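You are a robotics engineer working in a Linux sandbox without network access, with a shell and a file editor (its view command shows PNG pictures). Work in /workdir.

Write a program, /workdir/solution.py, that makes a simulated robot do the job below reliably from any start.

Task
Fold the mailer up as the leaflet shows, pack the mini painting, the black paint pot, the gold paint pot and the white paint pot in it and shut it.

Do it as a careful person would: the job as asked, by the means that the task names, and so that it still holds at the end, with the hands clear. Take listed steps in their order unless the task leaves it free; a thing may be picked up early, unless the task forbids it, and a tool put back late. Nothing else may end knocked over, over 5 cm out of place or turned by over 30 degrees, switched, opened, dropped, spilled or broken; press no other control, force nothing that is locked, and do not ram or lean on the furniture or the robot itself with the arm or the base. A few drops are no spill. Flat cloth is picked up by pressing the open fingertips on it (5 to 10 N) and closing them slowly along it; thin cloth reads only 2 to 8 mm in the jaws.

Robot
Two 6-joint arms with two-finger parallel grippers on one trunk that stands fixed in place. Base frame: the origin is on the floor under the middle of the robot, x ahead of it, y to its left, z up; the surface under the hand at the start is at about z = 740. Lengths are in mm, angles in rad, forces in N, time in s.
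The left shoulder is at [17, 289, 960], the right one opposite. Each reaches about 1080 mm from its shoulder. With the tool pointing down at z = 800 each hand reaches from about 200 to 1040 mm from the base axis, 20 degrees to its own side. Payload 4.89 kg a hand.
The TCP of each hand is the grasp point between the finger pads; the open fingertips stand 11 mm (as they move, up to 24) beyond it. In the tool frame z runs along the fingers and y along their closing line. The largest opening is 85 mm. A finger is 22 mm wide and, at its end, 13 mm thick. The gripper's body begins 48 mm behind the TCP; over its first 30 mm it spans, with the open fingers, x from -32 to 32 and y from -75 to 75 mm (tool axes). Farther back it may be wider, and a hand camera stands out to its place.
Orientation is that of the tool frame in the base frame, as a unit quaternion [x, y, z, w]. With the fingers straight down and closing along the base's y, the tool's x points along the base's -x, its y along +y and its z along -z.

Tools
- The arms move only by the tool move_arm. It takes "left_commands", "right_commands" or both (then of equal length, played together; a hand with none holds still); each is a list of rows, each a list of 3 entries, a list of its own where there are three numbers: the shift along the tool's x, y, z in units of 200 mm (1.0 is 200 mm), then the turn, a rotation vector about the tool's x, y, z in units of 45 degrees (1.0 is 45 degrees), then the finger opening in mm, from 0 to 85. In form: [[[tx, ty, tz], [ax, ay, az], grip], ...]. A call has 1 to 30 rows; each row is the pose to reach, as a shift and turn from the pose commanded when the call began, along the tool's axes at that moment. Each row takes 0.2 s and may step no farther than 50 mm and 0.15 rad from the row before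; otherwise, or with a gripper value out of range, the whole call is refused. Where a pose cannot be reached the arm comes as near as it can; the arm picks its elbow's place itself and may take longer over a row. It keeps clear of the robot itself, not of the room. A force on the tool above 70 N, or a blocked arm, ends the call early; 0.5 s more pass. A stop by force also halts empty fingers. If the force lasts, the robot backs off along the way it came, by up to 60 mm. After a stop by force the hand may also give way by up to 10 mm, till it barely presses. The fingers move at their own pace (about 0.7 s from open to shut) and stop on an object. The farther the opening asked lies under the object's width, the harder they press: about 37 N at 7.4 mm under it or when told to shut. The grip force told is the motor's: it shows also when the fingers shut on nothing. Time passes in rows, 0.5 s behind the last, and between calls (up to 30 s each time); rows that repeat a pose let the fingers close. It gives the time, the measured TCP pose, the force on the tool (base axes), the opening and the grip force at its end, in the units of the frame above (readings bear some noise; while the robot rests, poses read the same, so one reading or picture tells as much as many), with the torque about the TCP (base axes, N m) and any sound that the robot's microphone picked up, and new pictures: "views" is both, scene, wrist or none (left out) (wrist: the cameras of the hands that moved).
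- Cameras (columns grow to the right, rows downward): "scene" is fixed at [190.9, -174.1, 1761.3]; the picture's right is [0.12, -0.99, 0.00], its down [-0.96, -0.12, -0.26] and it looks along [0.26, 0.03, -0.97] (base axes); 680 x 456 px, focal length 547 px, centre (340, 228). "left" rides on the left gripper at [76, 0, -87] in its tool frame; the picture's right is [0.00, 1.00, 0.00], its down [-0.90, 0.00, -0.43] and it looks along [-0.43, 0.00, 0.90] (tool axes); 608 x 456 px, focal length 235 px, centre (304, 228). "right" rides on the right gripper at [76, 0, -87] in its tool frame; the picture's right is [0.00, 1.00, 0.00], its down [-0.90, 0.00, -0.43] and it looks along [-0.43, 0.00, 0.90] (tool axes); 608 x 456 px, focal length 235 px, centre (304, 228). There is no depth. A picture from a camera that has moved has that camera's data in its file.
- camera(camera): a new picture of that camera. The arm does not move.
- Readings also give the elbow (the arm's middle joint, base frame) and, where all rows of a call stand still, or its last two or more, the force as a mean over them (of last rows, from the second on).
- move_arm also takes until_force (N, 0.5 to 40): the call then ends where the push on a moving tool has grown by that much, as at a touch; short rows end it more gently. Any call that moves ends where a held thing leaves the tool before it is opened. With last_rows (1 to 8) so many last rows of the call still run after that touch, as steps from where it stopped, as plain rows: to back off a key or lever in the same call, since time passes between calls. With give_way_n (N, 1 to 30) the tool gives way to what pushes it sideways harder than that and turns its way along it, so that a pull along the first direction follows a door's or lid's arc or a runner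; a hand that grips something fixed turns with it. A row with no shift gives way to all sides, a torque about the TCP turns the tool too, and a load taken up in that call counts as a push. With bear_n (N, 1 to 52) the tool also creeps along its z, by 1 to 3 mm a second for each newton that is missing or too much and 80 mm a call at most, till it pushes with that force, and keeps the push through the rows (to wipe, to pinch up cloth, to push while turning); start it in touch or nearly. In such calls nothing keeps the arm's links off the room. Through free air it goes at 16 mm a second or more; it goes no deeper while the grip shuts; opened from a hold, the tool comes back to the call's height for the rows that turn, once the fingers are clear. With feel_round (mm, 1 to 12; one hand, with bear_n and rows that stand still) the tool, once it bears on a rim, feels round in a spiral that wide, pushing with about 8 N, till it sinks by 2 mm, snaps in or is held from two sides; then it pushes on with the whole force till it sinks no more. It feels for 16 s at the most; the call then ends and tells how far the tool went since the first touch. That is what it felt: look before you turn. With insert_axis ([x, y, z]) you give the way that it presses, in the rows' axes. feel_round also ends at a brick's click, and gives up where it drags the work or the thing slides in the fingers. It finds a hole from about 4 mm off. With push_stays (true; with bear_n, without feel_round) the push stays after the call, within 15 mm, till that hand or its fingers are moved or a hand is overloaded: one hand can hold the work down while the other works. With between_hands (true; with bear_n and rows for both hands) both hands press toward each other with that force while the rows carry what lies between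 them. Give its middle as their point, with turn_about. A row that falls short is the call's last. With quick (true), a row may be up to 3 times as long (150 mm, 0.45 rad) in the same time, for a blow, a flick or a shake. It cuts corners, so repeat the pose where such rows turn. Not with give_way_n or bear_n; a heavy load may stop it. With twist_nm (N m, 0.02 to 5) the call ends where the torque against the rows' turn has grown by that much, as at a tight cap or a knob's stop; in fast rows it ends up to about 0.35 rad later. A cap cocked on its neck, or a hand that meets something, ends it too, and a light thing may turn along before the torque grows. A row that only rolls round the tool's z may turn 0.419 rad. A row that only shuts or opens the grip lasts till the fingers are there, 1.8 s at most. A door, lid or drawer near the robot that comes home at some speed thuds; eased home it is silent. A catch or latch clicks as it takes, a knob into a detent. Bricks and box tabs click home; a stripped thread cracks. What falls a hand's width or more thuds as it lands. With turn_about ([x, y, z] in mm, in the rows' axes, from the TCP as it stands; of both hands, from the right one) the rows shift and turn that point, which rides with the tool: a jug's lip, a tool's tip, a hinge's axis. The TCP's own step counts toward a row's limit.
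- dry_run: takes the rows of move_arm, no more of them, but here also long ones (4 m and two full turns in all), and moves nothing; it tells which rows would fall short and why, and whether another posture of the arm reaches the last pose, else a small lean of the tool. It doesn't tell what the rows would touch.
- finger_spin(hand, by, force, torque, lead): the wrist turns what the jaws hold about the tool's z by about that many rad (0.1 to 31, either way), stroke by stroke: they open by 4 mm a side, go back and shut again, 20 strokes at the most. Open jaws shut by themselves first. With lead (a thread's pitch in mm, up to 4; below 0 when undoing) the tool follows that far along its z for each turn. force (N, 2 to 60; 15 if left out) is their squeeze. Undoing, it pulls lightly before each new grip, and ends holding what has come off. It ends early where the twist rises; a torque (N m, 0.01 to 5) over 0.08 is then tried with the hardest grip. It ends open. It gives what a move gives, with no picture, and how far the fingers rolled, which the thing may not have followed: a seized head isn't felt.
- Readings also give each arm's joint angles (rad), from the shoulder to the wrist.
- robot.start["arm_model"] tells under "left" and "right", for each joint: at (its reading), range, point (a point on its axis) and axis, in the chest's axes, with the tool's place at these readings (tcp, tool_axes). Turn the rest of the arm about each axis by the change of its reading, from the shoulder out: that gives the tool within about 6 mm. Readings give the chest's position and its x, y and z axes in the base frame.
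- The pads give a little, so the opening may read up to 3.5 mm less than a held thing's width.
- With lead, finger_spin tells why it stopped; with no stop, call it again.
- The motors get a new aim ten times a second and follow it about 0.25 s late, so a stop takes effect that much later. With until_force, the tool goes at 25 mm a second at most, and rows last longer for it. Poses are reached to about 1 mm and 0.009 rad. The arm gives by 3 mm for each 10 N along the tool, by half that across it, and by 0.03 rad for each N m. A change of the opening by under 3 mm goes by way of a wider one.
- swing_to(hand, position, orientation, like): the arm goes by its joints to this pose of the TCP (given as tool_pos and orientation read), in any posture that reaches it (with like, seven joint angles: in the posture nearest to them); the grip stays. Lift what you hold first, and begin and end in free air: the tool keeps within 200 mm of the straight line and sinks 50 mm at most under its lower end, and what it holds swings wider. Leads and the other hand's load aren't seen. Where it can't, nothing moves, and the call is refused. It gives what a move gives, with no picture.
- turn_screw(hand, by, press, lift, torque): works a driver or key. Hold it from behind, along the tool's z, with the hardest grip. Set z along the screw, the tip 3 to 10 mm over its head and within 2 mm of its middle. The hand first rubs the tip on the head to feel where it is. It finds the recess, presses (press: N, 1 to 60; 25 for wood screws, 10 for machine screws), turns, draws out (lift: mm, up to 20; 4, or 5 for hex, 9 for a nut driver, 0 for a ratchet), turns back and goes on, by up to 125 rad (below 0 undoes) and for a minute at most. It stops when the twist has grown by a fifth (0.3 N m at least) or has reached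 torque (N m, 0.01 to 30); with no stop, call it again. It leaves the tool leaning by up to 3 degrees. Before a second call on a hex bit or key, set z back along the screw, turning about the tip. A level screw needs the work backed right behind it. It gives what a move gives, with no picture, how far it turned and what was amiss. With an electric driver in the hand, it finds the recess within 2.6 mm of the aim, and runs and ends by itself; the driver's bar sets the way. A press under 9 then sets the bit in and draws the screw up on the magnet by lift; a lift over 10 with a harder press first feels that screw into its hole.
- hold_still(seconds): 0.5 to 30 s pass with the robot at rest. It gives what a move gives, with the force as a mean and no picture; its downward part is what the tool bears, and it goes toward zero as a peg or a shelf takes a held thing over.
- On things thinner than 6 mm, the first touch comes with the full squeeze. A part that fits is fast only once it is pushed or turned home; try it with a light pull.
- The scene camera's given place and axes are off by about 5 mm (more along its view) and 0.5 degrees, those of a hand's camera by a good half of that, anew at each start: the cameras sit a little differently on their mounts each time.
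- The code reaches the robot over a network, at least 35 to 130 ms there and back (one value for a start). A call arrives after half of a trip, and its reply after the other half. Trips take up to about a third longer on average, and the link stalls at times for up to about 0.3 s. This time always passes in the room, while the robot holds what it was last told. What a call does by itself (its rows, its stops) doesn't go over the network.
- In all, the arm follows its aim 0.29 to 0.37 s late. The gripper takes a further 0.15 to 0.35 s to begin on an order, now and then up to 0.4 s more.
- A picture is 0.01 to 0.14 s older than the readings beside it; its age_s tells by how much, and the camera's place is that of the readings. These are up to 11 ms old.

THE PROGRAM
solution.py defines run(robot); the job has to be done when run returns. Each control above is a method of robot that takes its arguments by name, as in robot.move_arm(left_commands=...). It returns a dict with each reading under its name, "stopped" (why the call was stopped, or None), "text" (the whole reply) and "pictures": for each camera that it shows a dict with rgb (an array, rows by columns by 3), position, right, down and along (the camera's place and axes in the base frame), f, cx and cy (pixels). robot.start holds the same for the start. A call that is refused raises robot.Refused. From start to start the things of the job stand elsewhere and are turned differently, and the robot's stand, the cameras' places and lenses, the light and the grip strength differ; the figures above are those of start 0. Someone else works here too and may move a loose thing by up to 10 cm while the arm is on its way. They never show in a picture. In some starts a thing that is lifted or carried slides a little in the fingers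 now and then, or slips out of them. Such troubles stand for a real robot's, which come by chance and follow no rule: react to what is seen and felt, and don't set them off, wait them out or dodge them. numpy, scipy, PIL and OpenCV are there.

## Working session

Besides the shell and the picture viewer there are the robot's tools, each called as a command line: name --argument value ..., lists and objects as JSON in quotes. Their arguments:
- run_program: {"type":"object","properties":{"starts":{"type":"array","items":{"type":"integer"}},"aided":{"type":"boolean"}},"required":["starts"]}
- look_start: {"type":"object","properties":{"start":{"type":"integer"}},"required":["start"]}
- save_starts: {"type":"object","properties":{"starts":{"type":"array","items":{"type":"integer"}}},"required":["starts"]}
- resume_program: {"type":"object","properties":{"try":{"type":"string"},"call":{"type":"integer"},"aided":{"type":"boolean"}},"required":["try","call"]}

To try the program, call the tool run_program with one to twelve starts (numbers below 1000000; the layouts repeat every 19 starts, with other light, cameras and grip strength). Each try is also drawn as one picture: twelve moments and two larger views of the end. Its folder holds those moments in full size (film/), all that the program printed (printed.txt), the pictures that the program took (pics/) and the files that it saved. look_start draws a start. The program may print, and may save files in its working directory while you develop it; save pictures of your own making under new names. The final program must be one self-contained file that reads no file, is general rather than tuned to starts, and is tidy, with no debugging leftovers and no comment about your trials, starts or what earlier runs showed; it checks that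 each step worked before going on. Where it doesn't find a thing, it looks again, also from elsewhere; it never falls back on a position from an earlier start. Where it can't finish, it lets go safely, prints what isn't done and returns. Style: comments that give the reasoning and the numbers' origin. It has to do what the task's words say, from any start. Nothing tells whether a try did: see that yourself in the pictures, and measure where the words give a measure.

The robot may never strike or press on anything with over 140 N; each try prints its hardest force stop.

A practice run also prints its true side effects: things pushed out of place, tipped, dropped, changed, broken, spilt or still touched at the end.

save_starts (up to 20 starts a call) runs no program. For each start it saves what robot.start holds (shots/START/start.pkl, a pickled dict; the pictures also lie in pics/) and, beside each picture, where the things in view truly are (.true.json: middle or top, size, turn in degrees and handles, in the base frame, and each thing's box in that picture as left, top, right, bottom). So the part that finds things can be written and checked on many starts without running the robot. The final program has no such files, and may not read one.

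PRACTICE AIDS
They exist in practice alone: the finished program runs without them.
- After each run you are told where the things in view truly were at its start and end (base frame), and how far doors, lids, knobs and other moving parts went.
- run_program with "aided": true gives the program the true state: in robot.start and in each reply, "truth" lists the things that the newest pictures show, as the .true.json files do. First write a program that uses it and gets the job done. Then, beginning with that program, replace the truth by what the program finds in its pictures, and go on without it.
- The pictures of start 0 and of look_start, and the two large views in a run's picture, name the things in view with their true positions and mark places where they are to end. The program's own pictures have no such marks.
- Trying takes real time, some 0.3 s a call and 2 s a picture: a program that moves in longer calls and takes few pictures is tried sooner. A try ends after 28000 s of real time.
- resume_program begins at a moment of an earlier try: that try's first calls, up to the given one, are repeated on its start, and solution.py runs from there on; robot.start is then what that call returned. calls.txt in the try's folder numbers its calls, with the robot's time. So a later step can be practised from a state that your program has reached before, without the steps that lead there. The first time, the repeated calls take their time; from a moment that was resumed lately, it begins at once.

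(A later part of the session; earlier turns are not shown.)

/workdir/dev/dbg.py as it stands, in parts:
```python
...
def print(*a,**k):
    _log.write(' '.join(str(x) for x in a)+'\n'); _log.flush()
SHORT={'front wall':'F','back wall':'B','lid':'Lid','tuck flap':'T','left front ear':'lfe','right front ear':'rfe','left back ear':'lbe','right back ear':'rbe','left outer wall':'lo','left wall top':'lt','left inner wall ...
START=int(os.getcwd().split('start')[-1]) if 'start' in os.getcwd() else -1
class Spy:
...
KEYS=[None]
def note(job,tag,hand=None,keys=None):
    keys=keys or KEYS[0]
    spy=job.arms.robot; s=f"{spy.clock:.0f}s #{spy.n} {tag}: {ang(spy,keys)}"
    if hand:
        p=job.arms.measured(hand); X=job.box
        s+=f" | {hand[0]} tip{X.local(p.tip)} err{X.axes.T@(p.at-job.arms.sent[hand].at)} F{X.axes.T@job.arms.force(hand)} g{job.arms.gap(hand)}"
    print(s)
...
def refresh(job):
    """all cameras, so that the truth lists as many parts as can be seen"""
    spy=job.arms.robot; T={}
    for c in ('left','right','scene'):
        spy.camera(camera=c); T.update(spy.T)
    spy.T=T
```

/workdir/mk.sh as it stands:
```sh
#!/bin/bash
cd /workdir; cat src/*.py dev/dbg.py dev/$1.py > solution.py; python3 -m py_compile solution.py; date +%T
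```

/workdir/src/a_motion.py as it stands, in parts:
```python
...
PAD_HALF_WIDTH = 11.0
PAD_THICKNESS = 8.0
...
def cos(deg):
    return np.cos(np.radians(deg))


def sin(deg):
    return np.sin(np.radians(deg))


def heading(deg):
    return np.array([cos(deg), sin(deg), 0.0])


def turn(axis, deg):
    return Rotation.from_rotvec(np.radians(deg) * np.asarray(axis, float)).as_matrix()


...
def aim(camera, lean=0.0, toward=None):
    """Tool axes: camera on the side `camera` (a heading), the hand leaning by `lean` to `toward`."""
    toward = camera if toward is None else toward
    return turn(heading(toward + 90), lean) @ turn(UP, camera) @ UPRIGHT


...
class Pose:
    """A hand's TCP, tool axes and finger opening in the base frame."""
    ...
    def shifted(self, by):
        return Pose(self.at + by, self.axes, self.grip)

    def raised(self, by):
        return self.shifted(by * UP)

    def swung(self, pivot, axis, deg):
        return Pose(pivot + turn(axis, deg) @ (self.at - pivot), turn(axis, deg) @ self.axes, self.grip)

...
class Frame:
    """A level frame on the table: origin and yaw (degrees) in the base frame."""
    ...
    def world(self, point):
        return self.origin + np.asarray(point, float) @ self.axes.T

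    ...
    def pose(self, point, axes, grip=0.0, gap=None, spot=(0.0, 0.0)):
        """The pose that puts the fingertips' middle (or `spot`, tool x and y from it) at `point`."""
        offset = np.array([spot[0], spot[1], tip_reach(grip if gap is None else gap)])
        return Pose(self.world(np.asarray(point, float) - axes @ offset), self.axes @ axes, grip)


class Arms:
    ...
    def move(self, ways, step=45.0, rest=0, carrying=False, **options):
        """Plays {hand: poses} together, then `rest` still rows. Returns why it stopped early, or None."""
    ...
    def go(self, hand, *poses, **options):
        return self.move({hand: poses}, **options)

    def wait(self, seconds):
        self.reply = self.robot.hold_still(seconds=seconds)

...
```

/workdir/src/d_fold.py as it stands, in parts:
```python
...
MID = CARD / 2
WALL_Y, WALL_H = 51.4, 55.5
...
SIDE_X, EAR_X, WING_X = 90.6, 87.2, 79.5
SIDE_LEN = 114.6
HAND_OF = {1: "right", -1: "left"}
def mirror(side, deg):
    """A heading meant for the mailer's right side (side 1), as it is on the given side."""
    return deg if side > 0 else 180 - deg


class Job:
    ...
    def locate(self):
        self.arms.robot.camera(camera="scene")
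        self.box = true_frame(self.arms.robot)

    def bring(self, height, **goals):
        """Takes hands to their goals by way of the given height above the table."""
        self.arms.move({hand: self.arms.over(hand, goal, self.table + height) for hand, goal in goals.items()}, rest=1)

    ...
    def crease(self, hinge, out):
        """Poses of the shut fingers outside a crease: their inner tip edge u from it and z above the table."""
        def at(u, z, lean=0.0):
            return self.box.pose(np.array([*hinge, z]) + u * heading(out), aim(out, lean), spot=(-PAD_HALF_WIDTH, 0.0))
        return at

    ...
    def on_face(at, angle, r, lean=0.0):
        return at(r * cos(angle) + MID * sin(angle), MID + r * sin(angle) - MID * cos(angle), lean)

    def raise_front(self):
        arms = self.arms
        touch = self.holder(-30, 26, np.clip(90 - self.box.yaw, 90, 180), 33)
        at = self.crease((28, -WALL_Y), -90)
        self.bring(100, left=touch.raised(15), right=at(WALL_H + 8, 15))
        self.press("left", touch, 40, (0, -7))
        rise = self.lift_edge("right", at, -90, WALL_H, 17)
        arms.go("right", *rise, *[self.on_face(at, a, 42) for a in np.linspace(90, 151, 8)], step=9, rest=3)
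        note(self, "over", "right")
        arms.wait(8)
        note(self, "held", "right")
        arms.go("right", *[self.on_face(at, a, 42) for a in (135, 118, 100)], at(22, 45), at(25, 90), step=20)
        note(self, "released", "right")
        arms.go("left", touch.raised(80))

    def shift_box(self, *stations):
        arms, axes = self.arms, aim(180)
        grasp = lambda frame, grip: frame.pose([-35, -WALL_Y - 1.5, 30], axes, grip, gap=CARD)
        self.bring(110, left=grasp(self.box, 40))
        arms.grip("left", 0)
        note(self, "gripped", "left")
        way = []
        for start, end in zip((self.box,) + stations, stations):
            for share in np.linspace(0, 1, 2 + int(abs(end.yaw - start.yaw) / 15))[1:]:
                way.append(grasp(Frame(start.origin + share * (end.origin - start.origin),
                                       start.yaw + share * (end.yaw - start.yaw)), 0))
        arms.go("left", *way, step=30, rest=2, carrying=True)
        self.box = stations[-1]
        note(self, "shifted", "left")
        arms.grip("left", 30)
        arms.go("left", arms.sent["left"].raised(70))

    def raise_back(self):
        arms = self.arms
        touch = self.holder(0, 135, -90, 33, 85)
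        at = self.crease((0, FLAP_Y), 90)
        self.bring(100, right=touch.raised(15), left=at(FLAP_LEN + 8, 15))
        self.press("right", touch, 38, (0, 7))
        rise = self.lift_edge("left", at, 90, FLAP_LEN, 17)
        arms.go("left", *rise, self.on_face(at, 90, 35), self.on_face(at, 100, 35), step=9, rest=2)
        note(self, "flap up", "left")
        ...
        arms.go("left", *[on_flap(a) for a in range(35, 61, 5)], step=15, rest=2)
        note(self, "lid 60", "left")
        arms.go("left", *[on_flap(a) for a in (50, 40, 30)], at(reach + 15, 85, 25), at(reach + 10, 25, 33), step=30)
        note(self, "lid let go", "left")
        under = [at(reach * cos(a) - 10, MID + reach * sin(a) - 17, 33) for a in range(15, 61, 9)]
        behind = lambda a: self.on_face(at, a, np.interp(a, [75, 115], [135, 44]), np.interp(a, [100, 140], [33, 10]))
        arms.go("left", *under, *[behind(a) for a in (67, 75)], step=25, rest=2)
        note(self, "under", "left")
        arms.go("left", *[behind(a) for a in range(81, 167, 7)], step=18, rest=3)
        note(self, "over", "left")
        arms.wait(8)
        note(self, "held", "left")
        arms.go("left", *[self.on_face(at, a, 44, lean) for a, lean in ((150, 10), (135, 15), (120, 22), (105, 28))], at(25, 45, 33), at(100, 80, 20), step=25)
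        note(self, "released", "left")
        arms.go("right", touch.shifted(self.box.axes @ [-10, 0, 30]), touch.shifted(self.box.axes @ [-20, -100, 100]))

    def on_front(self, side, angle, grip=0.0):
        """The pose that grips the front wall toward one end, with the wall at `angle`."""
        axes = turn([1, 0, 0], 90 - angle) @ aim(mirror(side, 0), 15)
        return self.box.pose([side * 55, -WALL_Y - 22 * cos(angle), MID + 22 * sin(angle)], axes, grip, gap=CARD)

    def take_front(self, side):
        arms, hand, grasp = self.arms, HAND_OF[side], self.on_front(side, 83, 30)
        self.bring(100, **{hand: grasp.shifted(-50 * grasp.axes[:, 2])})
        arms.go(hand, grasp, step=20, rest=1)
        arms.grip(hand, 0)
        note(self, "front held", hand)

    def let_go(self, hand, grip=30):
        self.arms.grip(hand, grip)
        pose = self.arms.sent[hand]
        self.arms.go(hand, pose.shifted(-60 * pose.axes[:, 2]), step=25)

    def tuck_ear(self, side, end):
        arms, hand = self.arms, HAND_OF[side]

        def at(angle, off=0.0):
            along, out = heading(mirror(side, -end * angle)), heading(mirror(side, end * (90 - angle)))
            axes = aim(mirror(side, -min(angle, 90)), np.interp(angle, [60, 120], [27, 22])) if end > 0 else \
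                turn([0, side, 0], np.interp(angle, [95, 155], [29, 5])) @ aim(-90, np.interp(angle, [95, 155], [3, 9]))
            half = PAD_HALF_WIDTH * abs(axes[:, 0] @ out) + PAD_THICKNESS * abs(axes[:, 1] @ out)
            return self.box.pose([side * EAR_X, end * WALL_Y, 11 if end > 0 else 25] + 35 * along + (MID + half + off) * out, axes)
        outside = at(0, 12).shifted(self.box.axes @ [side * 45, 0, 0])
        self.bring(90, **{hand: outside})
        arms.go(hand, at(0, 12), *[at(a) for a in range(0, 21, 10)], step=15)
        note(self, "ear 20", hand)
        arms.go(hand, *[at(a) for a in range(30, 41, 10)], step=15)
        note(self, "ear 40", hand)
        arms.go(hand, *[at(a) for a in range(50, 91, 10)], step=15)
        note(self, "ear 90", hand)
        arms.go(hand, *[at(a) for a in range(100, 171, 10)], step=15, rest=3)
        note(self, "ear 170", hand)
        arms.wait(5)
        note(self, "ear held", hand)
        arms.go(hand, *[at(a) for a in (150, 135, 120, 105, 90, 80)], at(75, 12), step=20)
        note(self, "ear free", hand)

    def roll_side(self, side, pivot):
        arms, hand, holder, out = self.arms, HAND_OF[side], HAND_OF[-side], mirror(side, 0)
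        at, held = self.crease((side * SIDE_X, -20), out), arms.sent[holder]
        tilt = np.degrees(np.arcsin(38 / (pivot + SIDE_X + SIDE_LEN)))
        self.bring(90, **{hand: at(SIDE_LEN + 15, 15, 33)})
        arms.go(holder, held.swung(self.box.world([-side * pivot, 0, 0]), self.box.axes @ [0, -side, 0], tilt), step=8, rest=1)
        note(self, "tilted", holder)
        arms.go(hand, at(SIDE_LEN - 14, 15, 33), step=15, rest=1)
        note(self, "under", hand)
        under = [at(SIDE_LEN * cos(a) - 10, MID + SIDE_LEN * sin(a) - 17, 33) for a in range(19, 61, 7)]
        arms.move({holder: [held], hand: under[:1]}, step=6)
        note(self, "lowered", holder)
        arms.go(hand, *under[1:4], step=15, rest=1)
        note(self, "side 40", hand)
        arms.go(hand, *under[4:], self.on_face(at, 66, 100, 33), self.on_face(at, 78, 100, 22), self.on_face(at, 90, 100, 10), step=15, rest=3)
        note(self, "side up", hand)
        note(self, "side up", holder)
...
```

```bash
cd /workdir; for d in $(ls -d runs/*|tail -3); do echo $d; grep -v "ear [249]0\|press\|down:\|edge" $d/log.txt | cut -c1-170 | sed 's/err\[[^]]*\]//' | awk 'NR<4 || /over|held|released|back|free|ears|side up|push|pinch|end|SOUND|TROUBLE|STOP/' | tail -42; done
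```

```text
runs/031_start13
15s #8 lifted: F=39 @[539 237 741]-94.0 t0 | r tip[  29.3 -104.3   34.7]  F[  4.  -15.8   7.4] g0.1
16s #9 let go: F=15 @[539 237 741]-94.0 t0 | r tip[  27.8 -121.9    3.2]  F[ 0.7  0.2 -0.2] g0.1
22s #10 over: F=142 @[539 237 741]-94.0 t0 | r tip[ 27.5 -28.8  28.3]  F[ 2.7 -8.  10.6] g0.1
30s #11 held: F=142 @[539 237 741]-94.0 t0 | r tip[ 27.4 -28.7  28.1]  F[ 2.1 -7.4  9.5] g0.1
33s #12 released: F=84 @[539 237 741]-94.0 t0 | r tip[ 30.1 -87.4  89. ]  F[-0.1  0.1 -0.4] g0.1
77s #33 flap free: F=84 B=-0 Lid=0 T=48 @[551 277 742]0.0 t0 | l tip[-53.6 261.7  15.4]  F[ 0.2 -0.3  0. ] g0.1
101s #42 over: F=84 B=147 Lid=5 T=47 @[551 276 741]0.0 t0 | l tip[-54.6  25.   23.7]  F[-5.7 19.  32.8] g0.1
110s #43 held: F=69 B=158 Lid=-3 T=47 @[551 276 741]-1.0 t0 | l tip[-54.4  20.5  16.6]  F[-1.4  7.5 17.7] g0.1
112s #44 released: F=69 B=95 Lid=3 T=47 @[551 276 742]-1.0 t0 | l tip[-55.2 162.3  76.5]  F[-1.1  0.1 -0.5] g0.1
114s #46 back: F=69 B=94 Lid=3 T=47 @[550 276 742]-1.0 t0
143s #58 front held: F=83 B=83 rfe=-0 @[498 309 741]-90.0 t0 | l tip[-54.8 -54.3  22.3]  F[-0.2  0.1 -0.2] g2.8
161s #64 ear held: F=83 B=78 rfe=-0 rbe=-33 @[498 309 742]-90.0 t0 | r tip[54.  32.  11.6]  F[-0.1 -0.   0. ] g0.3
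163s #65 ear free: F=83 rfe=-0 rbe=-33 @[497 309 742]-90.0 t0 | r tip[118.3  22.3  11.9]  F[-0.  -0.1  0.1] g0.3
179s #71 ear held: F=83 B=79 rfe=168 rbe=-33 @[497 308 742]-90.0 t0 | r tip[ 56.5 -33.5  24. ]  F[ 0.1  0.4 -0.1] g0.3
181s #72 ear free: F=83 rfe=99 rbe=-33 @[497 309 742]-90.0 t0 | r tip[118.8 -24.2  24.9]  F[ 0.2 -0.3  0.3] g0.3
181s #75 ears: F=83 B=79 rfe=99 rbe=-33 @[498 309 742]-90.0 t0
188s #78 front held: F=83 B=79 rfe=99 @[498 309 742]-90.0 t0 | r tip[ 56.3 -54.4  24.6]  F[-0.  -0.9  0.3] g2.7
208s #86 ear held: F=83 B=90 lfe=-0 lbe=-33 @[498 309 742]-90.0 t0 | l tip[-53.9  33.5  10.5]  F[-0.1 -0.   0. ] g0.0
211s #87 ear free: F=83 lfe=-0 lbe=-33 @[498 309 742]-90.0 t0 | l tip[-115.9   23.8   11.1]  F[-0.4 -0.1  0. ] g0.0
227s #93 ear held: F=83 B=89 lfe=166 lbe=-33 @[498 309 742]-90.0 t0 | l tip[-56.2 -31.7  25.6]  F[0.  0.4 0.1] g0.0
229s #94 ear free: F=83 lfe=98 lbe=-33 @[498 309 742]-90.0 t0 | l tip[-118.2  -23.5   26.3]  F[ 0.3 -0.1  0.4] g0.0
229s #97 ears: F=83 lfe=98 rfe=99 lbe=-33 @[498 309 742]-90.0 t0
242s #103 side up: F=83 lfe=98 lo=82 lt=10 li=9 @[498 310 742]-90.0 t0 | l tip[-102.6  -19.7  100.6]  F[-1.3 -0.1 -0.3] g0.0
242s #103 side up: F=83 lfe=98 lo=82 lt=10 li=9 @[498 310 742]-90.0 t0 | r tip[ 55.2 -54.3  24.5]  F[1.  0.3 4.3] g2.9
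243s #104 side free: F=83 B=84 lt=1 li=1 @[498 310 742]-90.0 t0 | l tip[-216.6  -18.6   81.2]  F[-0.7  0.   0.6] g0.0
253s #111 pushed over: F=90 lfe=98 lbe=-51 lo=91 lt=82 li=11 @[498 310 742]-90.0 t1 | l tip[-73.2 -13.7  58.9]  F[-0.7 -0.2  1.5] g43.4
255s #115 pushed down 1: F=90 B=79 lfe=98 lbe=-50 lo=90 lt=99 li=21 @[498 309 742]-90.0 t1 | l tip[-72.5  -8.6  38.1]  F[-0.3 -0.6  2.5] g43.4
257s #119 pushed down 2: F=90 B=79 lfe=97 lbe=-50 lo=90 lt=99 li=32 @[498 309 742]-90.0 t1 | l tip[-72.5  -2.7  28.7]  F[ 0.6 -0.6  2. ] g43.4
258s #123 pinch 32: F=90 B=78 lfe=96 lbe=-49 lo=91 lt=100 li=47 @[498 309 742]-90.0 t1 | l tip[-77.9  -2.   26.6]  F[-1.2  0.   0.4] g32.7
261s #127 pinch 24: F=90 B=77 lfe=94 lbe=-47 lo=91 lt=99 li=59 @[498 309 742]-90.0 t1 | l tip[-81.9  -2.8  24.2]  F[-0.9 -0.2  2.2] g25.4
263s #131 pinch 18: F=90 B=78 lfe=96 lbe=-48 lo=91 lt=86 li=77 @[498 310 742]-90.0 t1 | l tip[-83.6  -3.2  24. ]  F[ 1.4 -1.7  9.8] g21.8
265s #135 pinch 14: F=90 B=78 lfe=95 lbe=-48 lo=91 lt=76 li=92 @[498 310 742]-90.0 t1 | l tip[-85.4  -3.4  24.1]  F[ 3.6 -1.9 19.9] g18.3
267s #139 pinch 11: F=90 B=79 lfe=91 lbe=-48 lo=90 lt=69 li=110 @[498 310 742]-90.0 t1 | l tip[-87.6  -2.7  22.7]  F[ 3.8 -3.6 26. ] g14.9
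   SOUND 140 heard: click
268s #143 pinch 8: F=90 B=78 lfe=90 lbe=-48 lo=90 lt=83 li=97 @[498 310 742]-90.0 t1 | l tip[-89.4  -2.5  16.1]  F[-0.9  1.3 14.8] g11.8
273s #151 end: F=90 lfe=89 lo=90 lt=84 li=96 @[498 310 742]-90.0 t1
runs/031_start32
15s #8 lifted: F=41 @[539 236 741]-94.0 t0 | r tip[  29.6 -103.1   35.7]  F[  4.9 -16.4   7.7] g0.0
17s #9 let go: F=16 @[539 236 741]-94.0 t0 | r tip[  28.4 -120.4    4. ]  F[-0.2 -0.1 -0.2] g0.0
22s #10 over: F=140 @[539 236 741]-94.0 t0 | r tip[ 27.4 -29.1  29.5]  F[ 2.1 -9.7 12. ] g0.0
31s #11 held: F=140 @[539 236 741]-94.0 t0 | r tip[ 27.4 -29.   29.3]  F[ 1.9 -9.  12.1] g0.0
34s #12 released: F=83 @[539 237 741]-94.0 t0 | r tip[ 29.1 -88.2  91.3]  F[ 0.2 -0.6  0.6] g0.0
80s #34 flap free: F=83 B=0 Lid=0 T=48 @[550 278 742]0.0 t0 | l tip[-54.7 261.8  15.3]  F[ 0.  -0.2 -0.3] g0.0
105s #43 over: F=83 B=147 Lid=1 T=47 @[550 277 741]-1.0 t0 | l tip[-54.3  25.8  23.1]  F[-8.3 17.9 31.9] g0.0
114s #44 held: F=73 B=157 Lid=-4 T=47 @[550 277 741]-1.0 t0 | l tip[-54.5  21.9  16.5]  F[-2.9  7.6 16.6] g0.0
116s #45 released: F=73 B=94 Lid=-0 T=47 @[550 277 742]-1.0 t0 | l tip[-55.3 162.2  77.1]  F[-0.4  0.4  0.2] g0.0
118s #47 back: F=73 B=93 Lid=-0 T=47 @[549 276 742]-1.0 t0
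148s #59 front held: F=83 B=88 @[499 311 742]-90.0 t0 | l tip[-55.9 -54.9  24.5]  F[ 0.   0.1 -0.2] g2.9
166s #65 ear held: F=83 B=90 rfe=-0 rbe=-32 @[498 311 742]-90.0 t0 | r tip[55.3 32.9 11.3]  F[0.  0.  0.1] g0.1
168s #66 ear free: F=83 rfe=-0 rbe=-32 @[498 311 742]-90.0 t0 | r tip[116.7  22.7  11.4]  F[ 0.1 -0.1  0. ] g0.1
184s #72 ear held: F=83 B=90 rfe=166 rbe=-32 @[498 311 742]-90.0 t0 | r tip[ 54.8 -31.5  25.1]  F[ 0.4  0.4 -0.2] g0.1
186s #73 ear free: F=83 rfe=98 rbe=-32 @[499 311 742]-90.0 t0 | r tip[118.8 -23.4  25.1]  F[ 0.6 -0.8 -0.2] g0.1
186s #76 ears: F=83 B=90 rfe=98 rbe=-32 @[499 311 742]-90.0 t0
194s #79 front held: F=83 B=90 rfe=98 rbe=-32 @[499 311 742]-90.0 t0 | r tip[ 55.3 -54.1  23.8]  F[-0.  -0.2  0.1] g3.0
214s #87 ear held: F=83 B=80 lfe=-0 lbe=-32 @[500 312 742]-90.0 t0 | l tip[-55.6  32.2  11.9]  F[-0.  -0.  -0.1] g0.0
216s #88 ear free: F=83 B=80 lfe=-0 lbe=-32 @[500 312 742]-90.0 t0 | l tip[-117.8   23.3   11.6]  F[ 0.1  0.1 -0.6] g0.0
232s #94 ear held: F=83 B=80 lfe=168 lbe=-32 @[499 312 742]-90.0 t0 | l tip[-56.  -32.3  26.3]  F[-0.3  0.5  0.2] g0.0
234s #95 ear free: F=83 B=80 lfe=99 lbe=-32 @[500 312 742]-90.0 t0 | l tip[-118.6  -24.    26.4]  F[-0.  -0.6 -0.3] g0.0
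234s #98 ears: F=83 lfe=99 rfe=98 lbe=-32 @[500 312 742]-90.0 t0
248s #104 side up: F=83 B=78 lfe=99 lo=83 lt=8 li=6 @[499 311 742]-90.0 t0 | l tip[-104.7  -19.8  100.5]  F[-1.4  0.2 -0.2] g0.0
248s #104 side up: F=83 B=78 lfe=99 lo=83 lt=8 li=6 @[499 311 742]-90.0 t0 | r tip[ 55.6 -53.6  23.9]  F[ 1.4 -0.   0.3] g2.6
249s #105 side free: F=83 B=79 lo=40 lt=1 li=1 @[499 312 742]-90.0 t0 | l tip[-215.8  -19.6   82.2]  F[ 0.3 -0.2  0.6] g0.0
259s #112 pushed over: F=91 lfe=99 lbe=-40 lo=91 lt=80 li=12 @[499 311 742]-90.0 t1 | l tip[-73.8 -13.7  60. ]  F[-0.8  0.3  1.8] g43.2
261s #116 pushed down 1: F=91 B=76 lfe=99 lbe=-39 lo=91 lt=100 li=20 @[500 312 742]-90.0 t1 | l tip[-73.5  -8.2  39.5]  F[ 0.1 -0.9  2.6] g43.2
263s #120 pushed down 2: F=91 B=76 lfe=97 lbe=-39 lo=91 lt=100 li=38 @[499 312 742]-90.0 t1 | l tip[-73.5  -3.3  21.4]  F[ 0.7 -0.3  1.8] g43.2
265s #124 pinch 32: F=91 B=76 lfe=95 lbe=-40 lo=90 lt=99 li=51 @[499 312 742]-90.0 t1 | l tip[-77.8  -3.3  18.1]  F[ 1.1 -0.5  1.4] g35.8
266s #128 pinch 21: F=91 B=75 lfe=89 lbe=-40 lo=89 lt=93 li=69 @[499 313 743]-90.0 t1 | l tip[-82.9  -3.4  17.5]  F[ 2.6 -0.   0.9] g23.0
269s #132 pinch 14: F=91 B=76 lfe=89 lbe=-40 lo=89 lt=78 li=91 @[499 313 742]-90.0 t1 | l tip[-85.9  -3.5  17.2]  F[ 4.2 -2.5  5.8] g17.6
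   STOP 133 stopped in row 2 (left hand): the held thing left the tool; the commanded pose is now the measured one
   SOUND 133 heard: click
271s #137 pinch 10: F=91 B=76 lfe=90 lbe=-40 lo=90 lt=83 li=97 @[499 312 742]-90.0 t1 | l tip[-88.4  -3.1  12.5]  F[0.  0.4 0.2] g10.1
273s #141 pinch 0: F=91 B=76 lfe=90 lbe=-39 lo=90 lt=83 li=97 @[499 310 742]-90.0 t1 | l tip[-86.9  -3.   11.6]  F[-6.4 -0.4  2. ] g9.3
276s #149 end: F=91 B=76 lfe=90 lo=90 lt=84 li=96 @[499 312 742]-90.0 t1
runs/031_start51
15s #8 lifted: F=41 @[539 237 741]-95.0 t0 | r tip[  28.9 -103.    36.1]  F[  3.1 -16.8   7.8] g0.0
16s #9 let go: F=17 @[539 237 741]-95.0 t0 | r tip[  27.3 -120.6    3.8]  F[-0.1  0.9 -1.4] g0.0
22s #10 over: F=140 @[539 237 741]-95.0 t0 | r tip[ 27.7 -29.3  29. ]  F[ -1.7 -10.4  11.3] g0.0
30s #11 held: F=141 @[539 237 741]-94.0 t0 | r tip[ 27.8 -29.   28.8]  F[-0.9 -9.2 11.1] g0.0
33s #12 released: F=83 @[539 237 741]-94.0 t0 | r tip[ 28.7 -87.6  90.2]  F[ 0.6 -0.2 -0.2] g0.0
78s #33 flap free: F=83 B=-0 Lid=0 T=49 @[551 279 742]0.0 t0 | l tip[-53.3 261.6  16. ]  F[ 0.3 -0.9  0.4] g0.1
103s #43 over: F=83 B=147 Lid=9 T=49 @[550 277 741]-1.0 t0 | l tip[-54.2  25.6  23.9]  F[-6.1 15.5 34.7] g0.1
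112s #44 held: F=67 B=158 Lid=-2 T=49 @[550 277 741]-1.0 t0 | l tip[-54.3  21.6  16.9]  F[-2.6  4.8 19.1] g0.1
114s #45 released: F=67 B=95 Lid=6 T=49 @[550 277 742]-1.0 t0 | l tip[-55.4 160.9  77.4]  F[-0.5 -0.3  0.4] g0.1
116s #47 back: F=67 B=94 Lid=6 T=49 @[548 276 742]0.0 t0
144s #59 front held: F=83 B=89 @[498 309 742]-90.0 t0 | l tip[-55.1 -54.6  23. ]  F[0.  0.1 0.1] g2.8
162s #65 ear held: F=83 B=78 rfe=-0 rbe=-32 @[498 309 742]-90.0 t0 | r tip[55.8 32.5 11.8]  F[-0.1  0.1  0.1] g0.1
164s #66 ear free: F=83 rfe=-0 rbe=-32 @[498 309 742]-90.0 t0 | r tip[115.   23.9  11.3]  F[ 0.4 -0.  -1.2] g0.1
180s #72 ear held: F=83 B=79 rfe=167 rbe=-31 @[497 309 742]-90.0 t0 | r tip[ 55.  -32.1  25.5]  F[ 0.   0.6 -0. ] g0.1
182s #73 ear free: F=83 rfe=98 rbe=-31 @[498 309 742]-90.0 t0 | r tip[118.3 -22.8  23.5]  F[ 0.2 -0.3 -0.1] g0.1
182s #76 ears: F=83 rfe=98 rbe=-31 @[498 309 742]-90.0 t0
189s #79 front held: F=83 B=79 rfe=98 @[498 309 742]-90.0 t0 | r tip[ 55.9 -53.8  23.3]  F[ 0.2 -0.8  0.1] g3.0
210s #87 ear held: F=83 B=78 lfe=-0 lbe=-32 @[498 309 742]-90.0 t0 | l tip[-55.5  32.8  10.3]  F[-0.1  0.  -0.1] g0.1
212s #88 ear free: F=83 lfe=-0 lbe=-32 @[499 309 742]-90.0 t0 | l tip[-117.3   23.3   10.6]  F[-0.6  0.3  0.5] g0.1
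228s #94 ear held: F=83 B=78 lfe=167 lbe=-31 @[498 309 742]-90.0 t0 | l tip[-54.8 -31.7  23.9]  F[-0.3  0.4 -0.2] g0.1
230s #95 ear free: F=83 lfe=98 lbe=-31 @[498 309 742]-90.0 t0 | l tip[-117.5  -21.8   24.4]  F[ 0.7 -0.3  0.2] g0.1
230s #98 ears: F=83 lfe=98 rfe=98 lbe=-31 @[498 309 742]-90.0 t0
242s #104 side up: F=83 lfe=98 lo=85 lt=7 li=6 @[499 310 742]-90.0 t1 | l tip[-102.9  -20.6   99.9]  F[-1.5  0.2 -0.4] g0.1
242s #104 side up: F=83 lfe=98 lo=85 lt=7 li=6 @[499 310 742]-90.0 t1 | r tip[ 55.3 -52.9  23.5]  F[ 0.8 -0.3  3.3] g2.9
244s #105 side free: F=83 B=77 lt=1 li=1 @[499 310 742]-90.0 t0 | l tip[-217.2  -21.1   80.9]  F[ 0.8 -0.2 -0.7] g0.1
254s #112 pushed over: F=91 B=75 lfe=98 lbe=-38 lo=91 lt=80 li=12 @[498 309 742]-90.0 t1 | l tip[-72.2 -15.   59.6]  F[-1.   0.2  1.8] g43.6
255s #116 pushed down 1: F=91 B=75 lfe=98 lbe=-37 lo=91 lt=100 li=20 @[499 309 742]-90.0 t1 | l tip[-72.5  -8.   39.1]  F[-0.  -0.8  2.5] g42.6
257s #120 pushed down 2: F=91 B=75 lfe=98 lbe=-38 lo=91 lt=100 li=29 @[499 309 742]-90.0 t1 | l tip[-72.7  -3.7  31.5]  F[ 0.5 -0.8  2. ] g42.6
258s #124 pinch 32: F=91 B=74 lfe=97 lbe=-38 lo=90 lt=99 li=41 @[499 310 743]-90.0 t1 | l tip[-76.9  -2.9  29.8]  F[ 3.  -0.9  0.3] g32.4
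260s #128 pinch 24: F=91 B=75 lfe=94 lbe=-39 lo=90 lt=99 li=54 @[498 310 742]-90.0 t1 | l tip[-81.   -3.1  28.8]  F[0.7 0.2 0.9] g27.7
262s #132 pinch 18: F=91 B=76 lfe=94 lbe=-39 lo=90 lt=98 li=61 @[498 310 742]-90.0 t1 | l tip[-83.2  -3.2  26.7]  F[ 3.1 -0.4  5.7] g21.7
264s #136 pinch 14: F=91 B=76 lfe=93 lbe=-39 lo=90 lt=92 li=69 @[498 310 742]-90.0 t1 | l tip[-83.6  -2.8  26.7]  F[ 9.2 -1.1 16.3] g20.9
265s #140 pinch 11: F=91 B=76 lfe=93 lbe=-39 lo=90 lt=91 li=69 @[498 311 742]-90.0 t1 | l tip[-83.9  -2.8  26.8]  F[11.2 -0.5 32.1] g20.9
266s #144 pinch 8: F=90 B=76 lfe=93 lbe=-39 lo=90 lt=91 li=69 @[498 311 742]-90.0 t1 | l tip[-83.9  -2.8  26.7]  F[10.6 -5.4 45.6] g21.1
270s #152 end: F=90 B=78 lfe=89 lo=57 lt=62 li=39 @[498 310 742]-90.0 t0
```

```bash
cd /workdir; ls runs/031_start51/film; grep -n "ear\|front held" runs/031_start51/log.txt | cut -c1-200 | head -9; python3 - <<'EOF'
import cv2,glob,numpy as np
fs=sorted(glob.glob('/workdir/runs/031_start51/pics/*scene.png')); print(fs[:8])
ims=[cv2.imread(f) for f in fs[3:7]]
ims=[cv2.resize(i[130:350,30:360],None,fx=1.9,fy=1.9) for i in ims]
cv2.imwrite('/workdir/tmp/a.png',np.vstack([np.hstack(ims[:2]),np.hstack(ims[2:])]))
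EOF
```

```text
00_0s.png
01_22s.png
02_47s.png
03_65s.png
04_89s.png
05_116s.png
06_156s.png
07_194s.png
08_242s.png
09_258s.png
10_265s.png
11_270s.png
40:144s #59 front held: F=83 B=89 @[498 309 742]-90.0 t0 | l tip[-55.1 -54.6  23. ] err[-0.1 -0.6 -0.3] F[0.  0.1 0.1] g2.8
41:149s #61 ear 20: F=83 rfe=-0 rbe=-32 @[498 309 742]-90.0 t0 | r tip[123.9  48.5  11.4] err[0.6 0.3 0.4] F[0.7 0.1 0.1] g0.1
42:151s #62 ear 40: F=83 rfe=-0 rbe=-32 @[498 309 742]-90.0 t0 | r tip[121.8  37.3  12.9] err[1.9 1.3 1.8] F[3.3 0.7 0.3] g0.1
43:154s #63 ear 90: F=83 B=88 rfe=-0 rbe=-32 @[498 310 742]-90.0 t0 | r tip[97.  16.2 11. ] err[ 0.5 -0.3 -0. ] F[2.5 0.1 0.3] g0.1
44:156s #64 ear 170: F=83 B=77 rfe=-0 rbe=-32 @[498 309 742]-90.0 t0 | r tip[55.8 32.5 11.8] err[ 0.8 -0.3  0.7] F[ 0.2 -0.1  0.1] g0.1
45:162s #65 ear held: F=83 B=78 rfe=-0 rbe=-32 @[498 309 742]-90.0 t0 | r tip[55.8 32.5 11.8] err[ 0.8 -0.3  0.7] F[-0.1  0.1  0.1] g0.1
46:164s #66 ear free: F=83 rfe=-0 rbe=-32 @[498 309 742]-90.0 t0 | r tip[115.   23.9  11.3] err[-1.9  0.7  0.3] F[ 0.4 -0.  -1.2] g0.1
47:169s #68 ear 20: F=83 B=78 rfe=23 rbe=-31 @[499 310 742]-89.0 t0 | r tip[125.8 -52.   24.8] err[ 1.   0.7 -0.3] F[-1.4 -1.7 -0.3] g0.1
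48:170s #69 ear 40: F=83 rfe=43 rbe=-31 @[499 310 742]-89.0 t0 | r tip[123.4 -39.4  23.3] err[ 0.4  0.4 -1.8] F[-0.5 -0.9 -0.2] g0.1
['/workdir/runs/031_start51/pics/000_scene.png', '/workdir/runs/031_start51/pics/001_scene.png', '/workdir/runs/031_start51/pics/018_scene.png', '/workdir/runs/031_start51/pics/029_scene.png', '/workdir/runs/031_start51/pics/063_scene.png', '/workdir/runs/031_start51/pics/074_scene.png', '/workdir/runs/031_start51/pics/098_scene.png', '/workdir/runs/031_start51/pics/123_scene.png']
```

View /workdir/tmp/a.png

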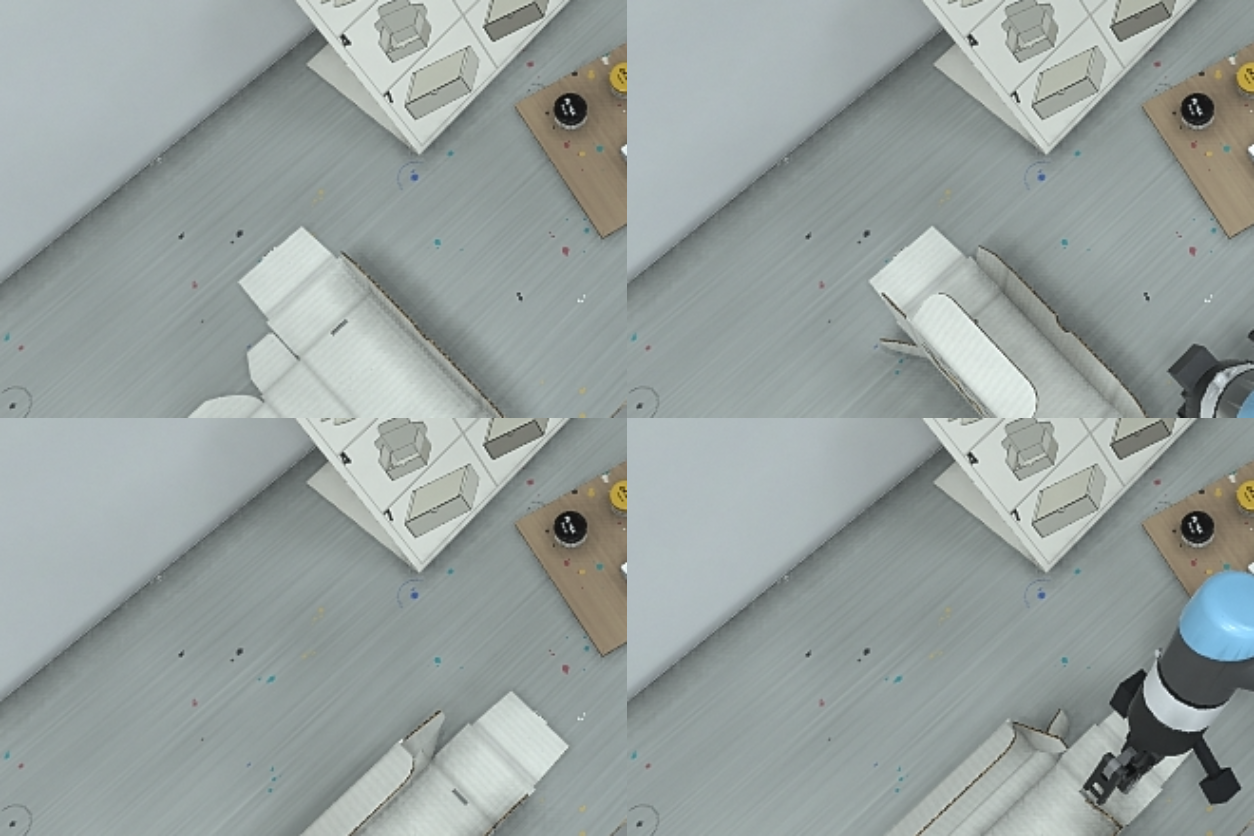

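```bash
cd /workdir; python3 - <<'EOF'
s=open('src/d_fold.py').read()
s=s.replace("for a in range(81, 167, 7)]","for a in np.linspace(81, 151 + 4 * (START // 19), 11)]")
s=s.replace("((150, 10), (135, 15),","((135, 15),")
s=s.replace("np.linspace(90, 151, 8)","np.linspace(90, 151 + 3 * (START // 19), 8)")
a=s.index('    def shift_box'); b=s.index('    def raise_back')
s=s[:a]+'''    def shift_box(self, *stations, lean=0.0):
        """Carries the mailer by its front wall; the left hand keeps its hold."""
        self.take_front(-1, lean)
        way = []
        for start, end in zip((self.box,) + stations, stations):
            for share in np.linspace(0, 1, 2 + int(abs(end.yaw - start.yaw) / 15))[1:]:
                self.box = Frame(start.origin + share * (end.origin - start.origin),
                                 start.yaw + share * (end.yaw - start.yaw))
                way.append(self.on_front(-1, 83, lean=lean))
        self.arms.go("left", *way, step=30, rest=2, carrying=True)
        note(self, "shifted", "left")

'''+s[b:]
s=s.replace("def on_front(self, side, angle, grip=0.0):","def on_front(self, side, angle, grip=0.0, lean=15.0):").replace("@ aim(mirror(side, 0), 15)","@ aim(mirror(side, 0), lean)")
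s=s.replace("def take_front(self, side):","def take_front(self, side, lean=15.0):").replace("self.on_front(side, 83, 30)","self.on_front(side, 83, 36, lean)")
a=s.index('    def tuck_ear')
s=s[:a]+'''    def tuck_ear(self, side, end):
        arms, hand = self.arms, HAND_OF[side]

        def at(angle, off=0.0):
            along, out = heading(mirror(side, -end * angle)), heading(mirror(side, end * (90 - angle)))
            if end > 0:
                axes = aim(mirror(side, -np.clip(angle, 0, 90)), np.interp(angle, [40, 120], [35, 22]))
            else:
                axes = turn([0, side, 0], np.interp(angle, [95, 155], [29, 5])) @ aim(-90, np.interp(angle, [95, 155], [3, 9]))
            half = PAD_HALF_WIDTH * abs(axes[:, 0] @ out) + PAD_THICKNESS * abs(axes[:, 1] @ out)
            radius = np.interp(angle, [40, 80], [41, 35]) if end > 0 else 35
            return self.box.pose([side * EAR_X, end * WALL_Y, 13 if end > 0 else 25] + radius * along + (MID + half + off) * out, axes)
        self.bring(90, **{hand: at(-25, 8).shifted(self.box.axes @ [side * 40, 0, 0])})
        arms.go(hand, at(-25, 8), *[at(a) for a in range(-20, 31, 10)], step=15)
        note(self, "ear 30", hand)
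        arms.go(hand, *[at(a) for a in range(40, 171, 10)], step=15, rest=3)
        arms.wait(5)
        note(self, "ear held", hand)
        arms.go(hand, *[at(a) for a in (150, 135, 120, 105, 90)], at(85, 12), step=20)
        note(self, "ear free", hand)

    def square_back(self, side):
        arms, hand = self.arms, HAND_OF[side]
        at = lambda x, y: self.box.pose([side * x, y, 110], aim(mirror(side, 0), 8))
        arms.go(hand, arms.sent[hand].raised(50), at(190, 0), at(190, 110), at(108, 110))
        arms.go(hand, at(108, WALL_Y + PAD_THICKNESS - 2), step=12, rest=2)
        note(self, "squared", hand)
        arms.go(hand, at(108, 85), at(190, 85))

    def roll_side(self, side, pivot):
        arms, hand, holder, out = self.arms, HAND_OF[side], HAND_OF[-side], mirror(side, 0)
        at, held = self.crease((side * SIDE_X, -20), out), arms.sent[holder]
        tilt = np.degrees(np.arcsin(38 / (pivot + SIDE_X + SIDE_LEN)))
        self.bring(90, **{hand: at(SIDE_LEN + 15, 15, 33)})
        arms.go(holder, held.swung(self.box.world([-side * pivot, 0, 0]), self.box.axes @ [0, -side, 0], tilt), step=8, rest=1)
        note(self, "tilted", holder)
        arms.go(hand, at(SIDE_LEN - 14, 15, 33), step=15, rest=1)
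        under = [at(SIDE_LEN * cos(a) - 10, MID + SIDE_LEN * sin(a) - 17, 33) for a in range(19, 61, 7)]
        arms.move({holder: [held], hand: under[:1]}, step=6)
        note(self, "lowered", holder)
        arms.go(hand, *under[1:], self.on_face(at, 66, 100, 33), self.on_face(at, 78, 100, 22), self.on_face(at, 90, 100, 10), step=15, rest=3)
        note(self, "side up", hand)
        arms.go(hand, self.on_face(at, 70, 100, 20), at(SIDE_LEN, 85, 20))

        def pusher(x, z, y=-14.0, gap=43.0):
            """The pose with the inner finger's back at x and its tip at z."""
            return self.box.pose([side * x, y, z], aim(-90, 12), gap, spot=(0, side * (PAD_THICKNESS + gap / 2)))
        def see(tag):
            refresh(self); note(self, tag, hand)
        if pivot > 100:
            arms.go(holder, self.on_front(-side, 89))
        arms.go(hand, pusher(SIDE_X + SIDE_LEN + 5, 50))
        arms.go(hand, *[pusher(SIDE_X + SIDE_LEN * cos(a) + MID, SIDE_LEN * sin(a) - 14) for a in range(34, 91, 8)], step=18)
        arms.go(hand, *[pusher(EAR_X + 44 * cos(a) + 3 * sin(a), 57 + 44 * sin(a) - 2 * cos(a)) for a in range(100, 181, 10)], step=12)
        arms.go(hand, pusher(43, 38, -8), pusher(43, 19, -3), step=8, rest=1)
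        see("pushed down")
        arms.heard = ""
        for gap, z in ((32, 16), (21, 16), (14, 14), (9, 12)):
            arms.go(hand, pusher(SIDE_X + MID + 1 - gap - PAD_THICKNESS, z, -3, gap), rest=1)
            note(self, "pinch %d" % gap, hand)
        arms.go(hand, self.box.pose([side * EAR_X, -3, 12], aim(-90, 12), 0, gap=9), rest=2)
        see("pinched")
'''
open('src/d_fold.py','w').write(s)
EOF
cat > dev/m1.py <<'EOF'
def run(robot):
    spy=Spy(robot); job=Job(spy); arms=job.arms
    job.locate()
    try:
        KEYS[0]='F lfe rfe'
        job.raise_front(); job.locate(); note(job,'front')
        arms.go('right',Pose([450,-150,920],aim(-90),0))
        job.shift_box(Frame([500,320,740],job.box.yaw),Frame([500,320,740],0),Frame([550,280,740],0)); job.let_go('left')
        arms.go('left',job.box.pose([0,280,120],aim(90)))
        job.locate(); note(job,'A')
        KEYS[0]='F B Lid T lbe rbe'
        job.raise_back(); job.locate(); note(job,'back')
        arms.go('right',Pose([450,-100,920],aim(-90),0))
        arms.go('left',job.box.pose([-200,120,150],aim(150)),job.box.pose([-200,-60,150],aim(180)))
        job.shift_box(Frame([500,320,740],0),Frame([500,310,740],-90),lean=15)
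        job.locate(); note(job,'B')
        KEYS[0]='F B rfe rbe rw'
        job.tuck_ear(1,1); job.tuck_ear(1,-1); refresh(job); note(job,'ears')
        job.take_front(1); job.let_go('left')
        KEYS[0]='F B lfe lbe lw'
        job.tuck_ear(-1,1); job.tuck_ear(-1,-1); job.square_back(-1); refresh(job); note(job,'ears',keys='F B lfe lbe rfe rbe lw rw')
        KEYS[0]='F B lfe lbe lo lt li'
        job.roll_side(-1,205)
        job.let_go('right')
        KEYS[0]='F B rfe rbe ro rt ri'
        job.roll_side(1,92)
        job.let_go('right'); job.let_go('left')
        arms.move({'left':[job.box.pose([-220,-40,150],aim(-90,0),70)],'right':[job.box.pose([220,-40,150],aim(-90,0),70)]},rest=2); refresh(job)
        note(job,'end',keys=' '.join(SHORT.values()))
    except Trouble as e: print('TROUBLE',e)
EOF
./mk.sh m1
```

```text
11:37:05
```

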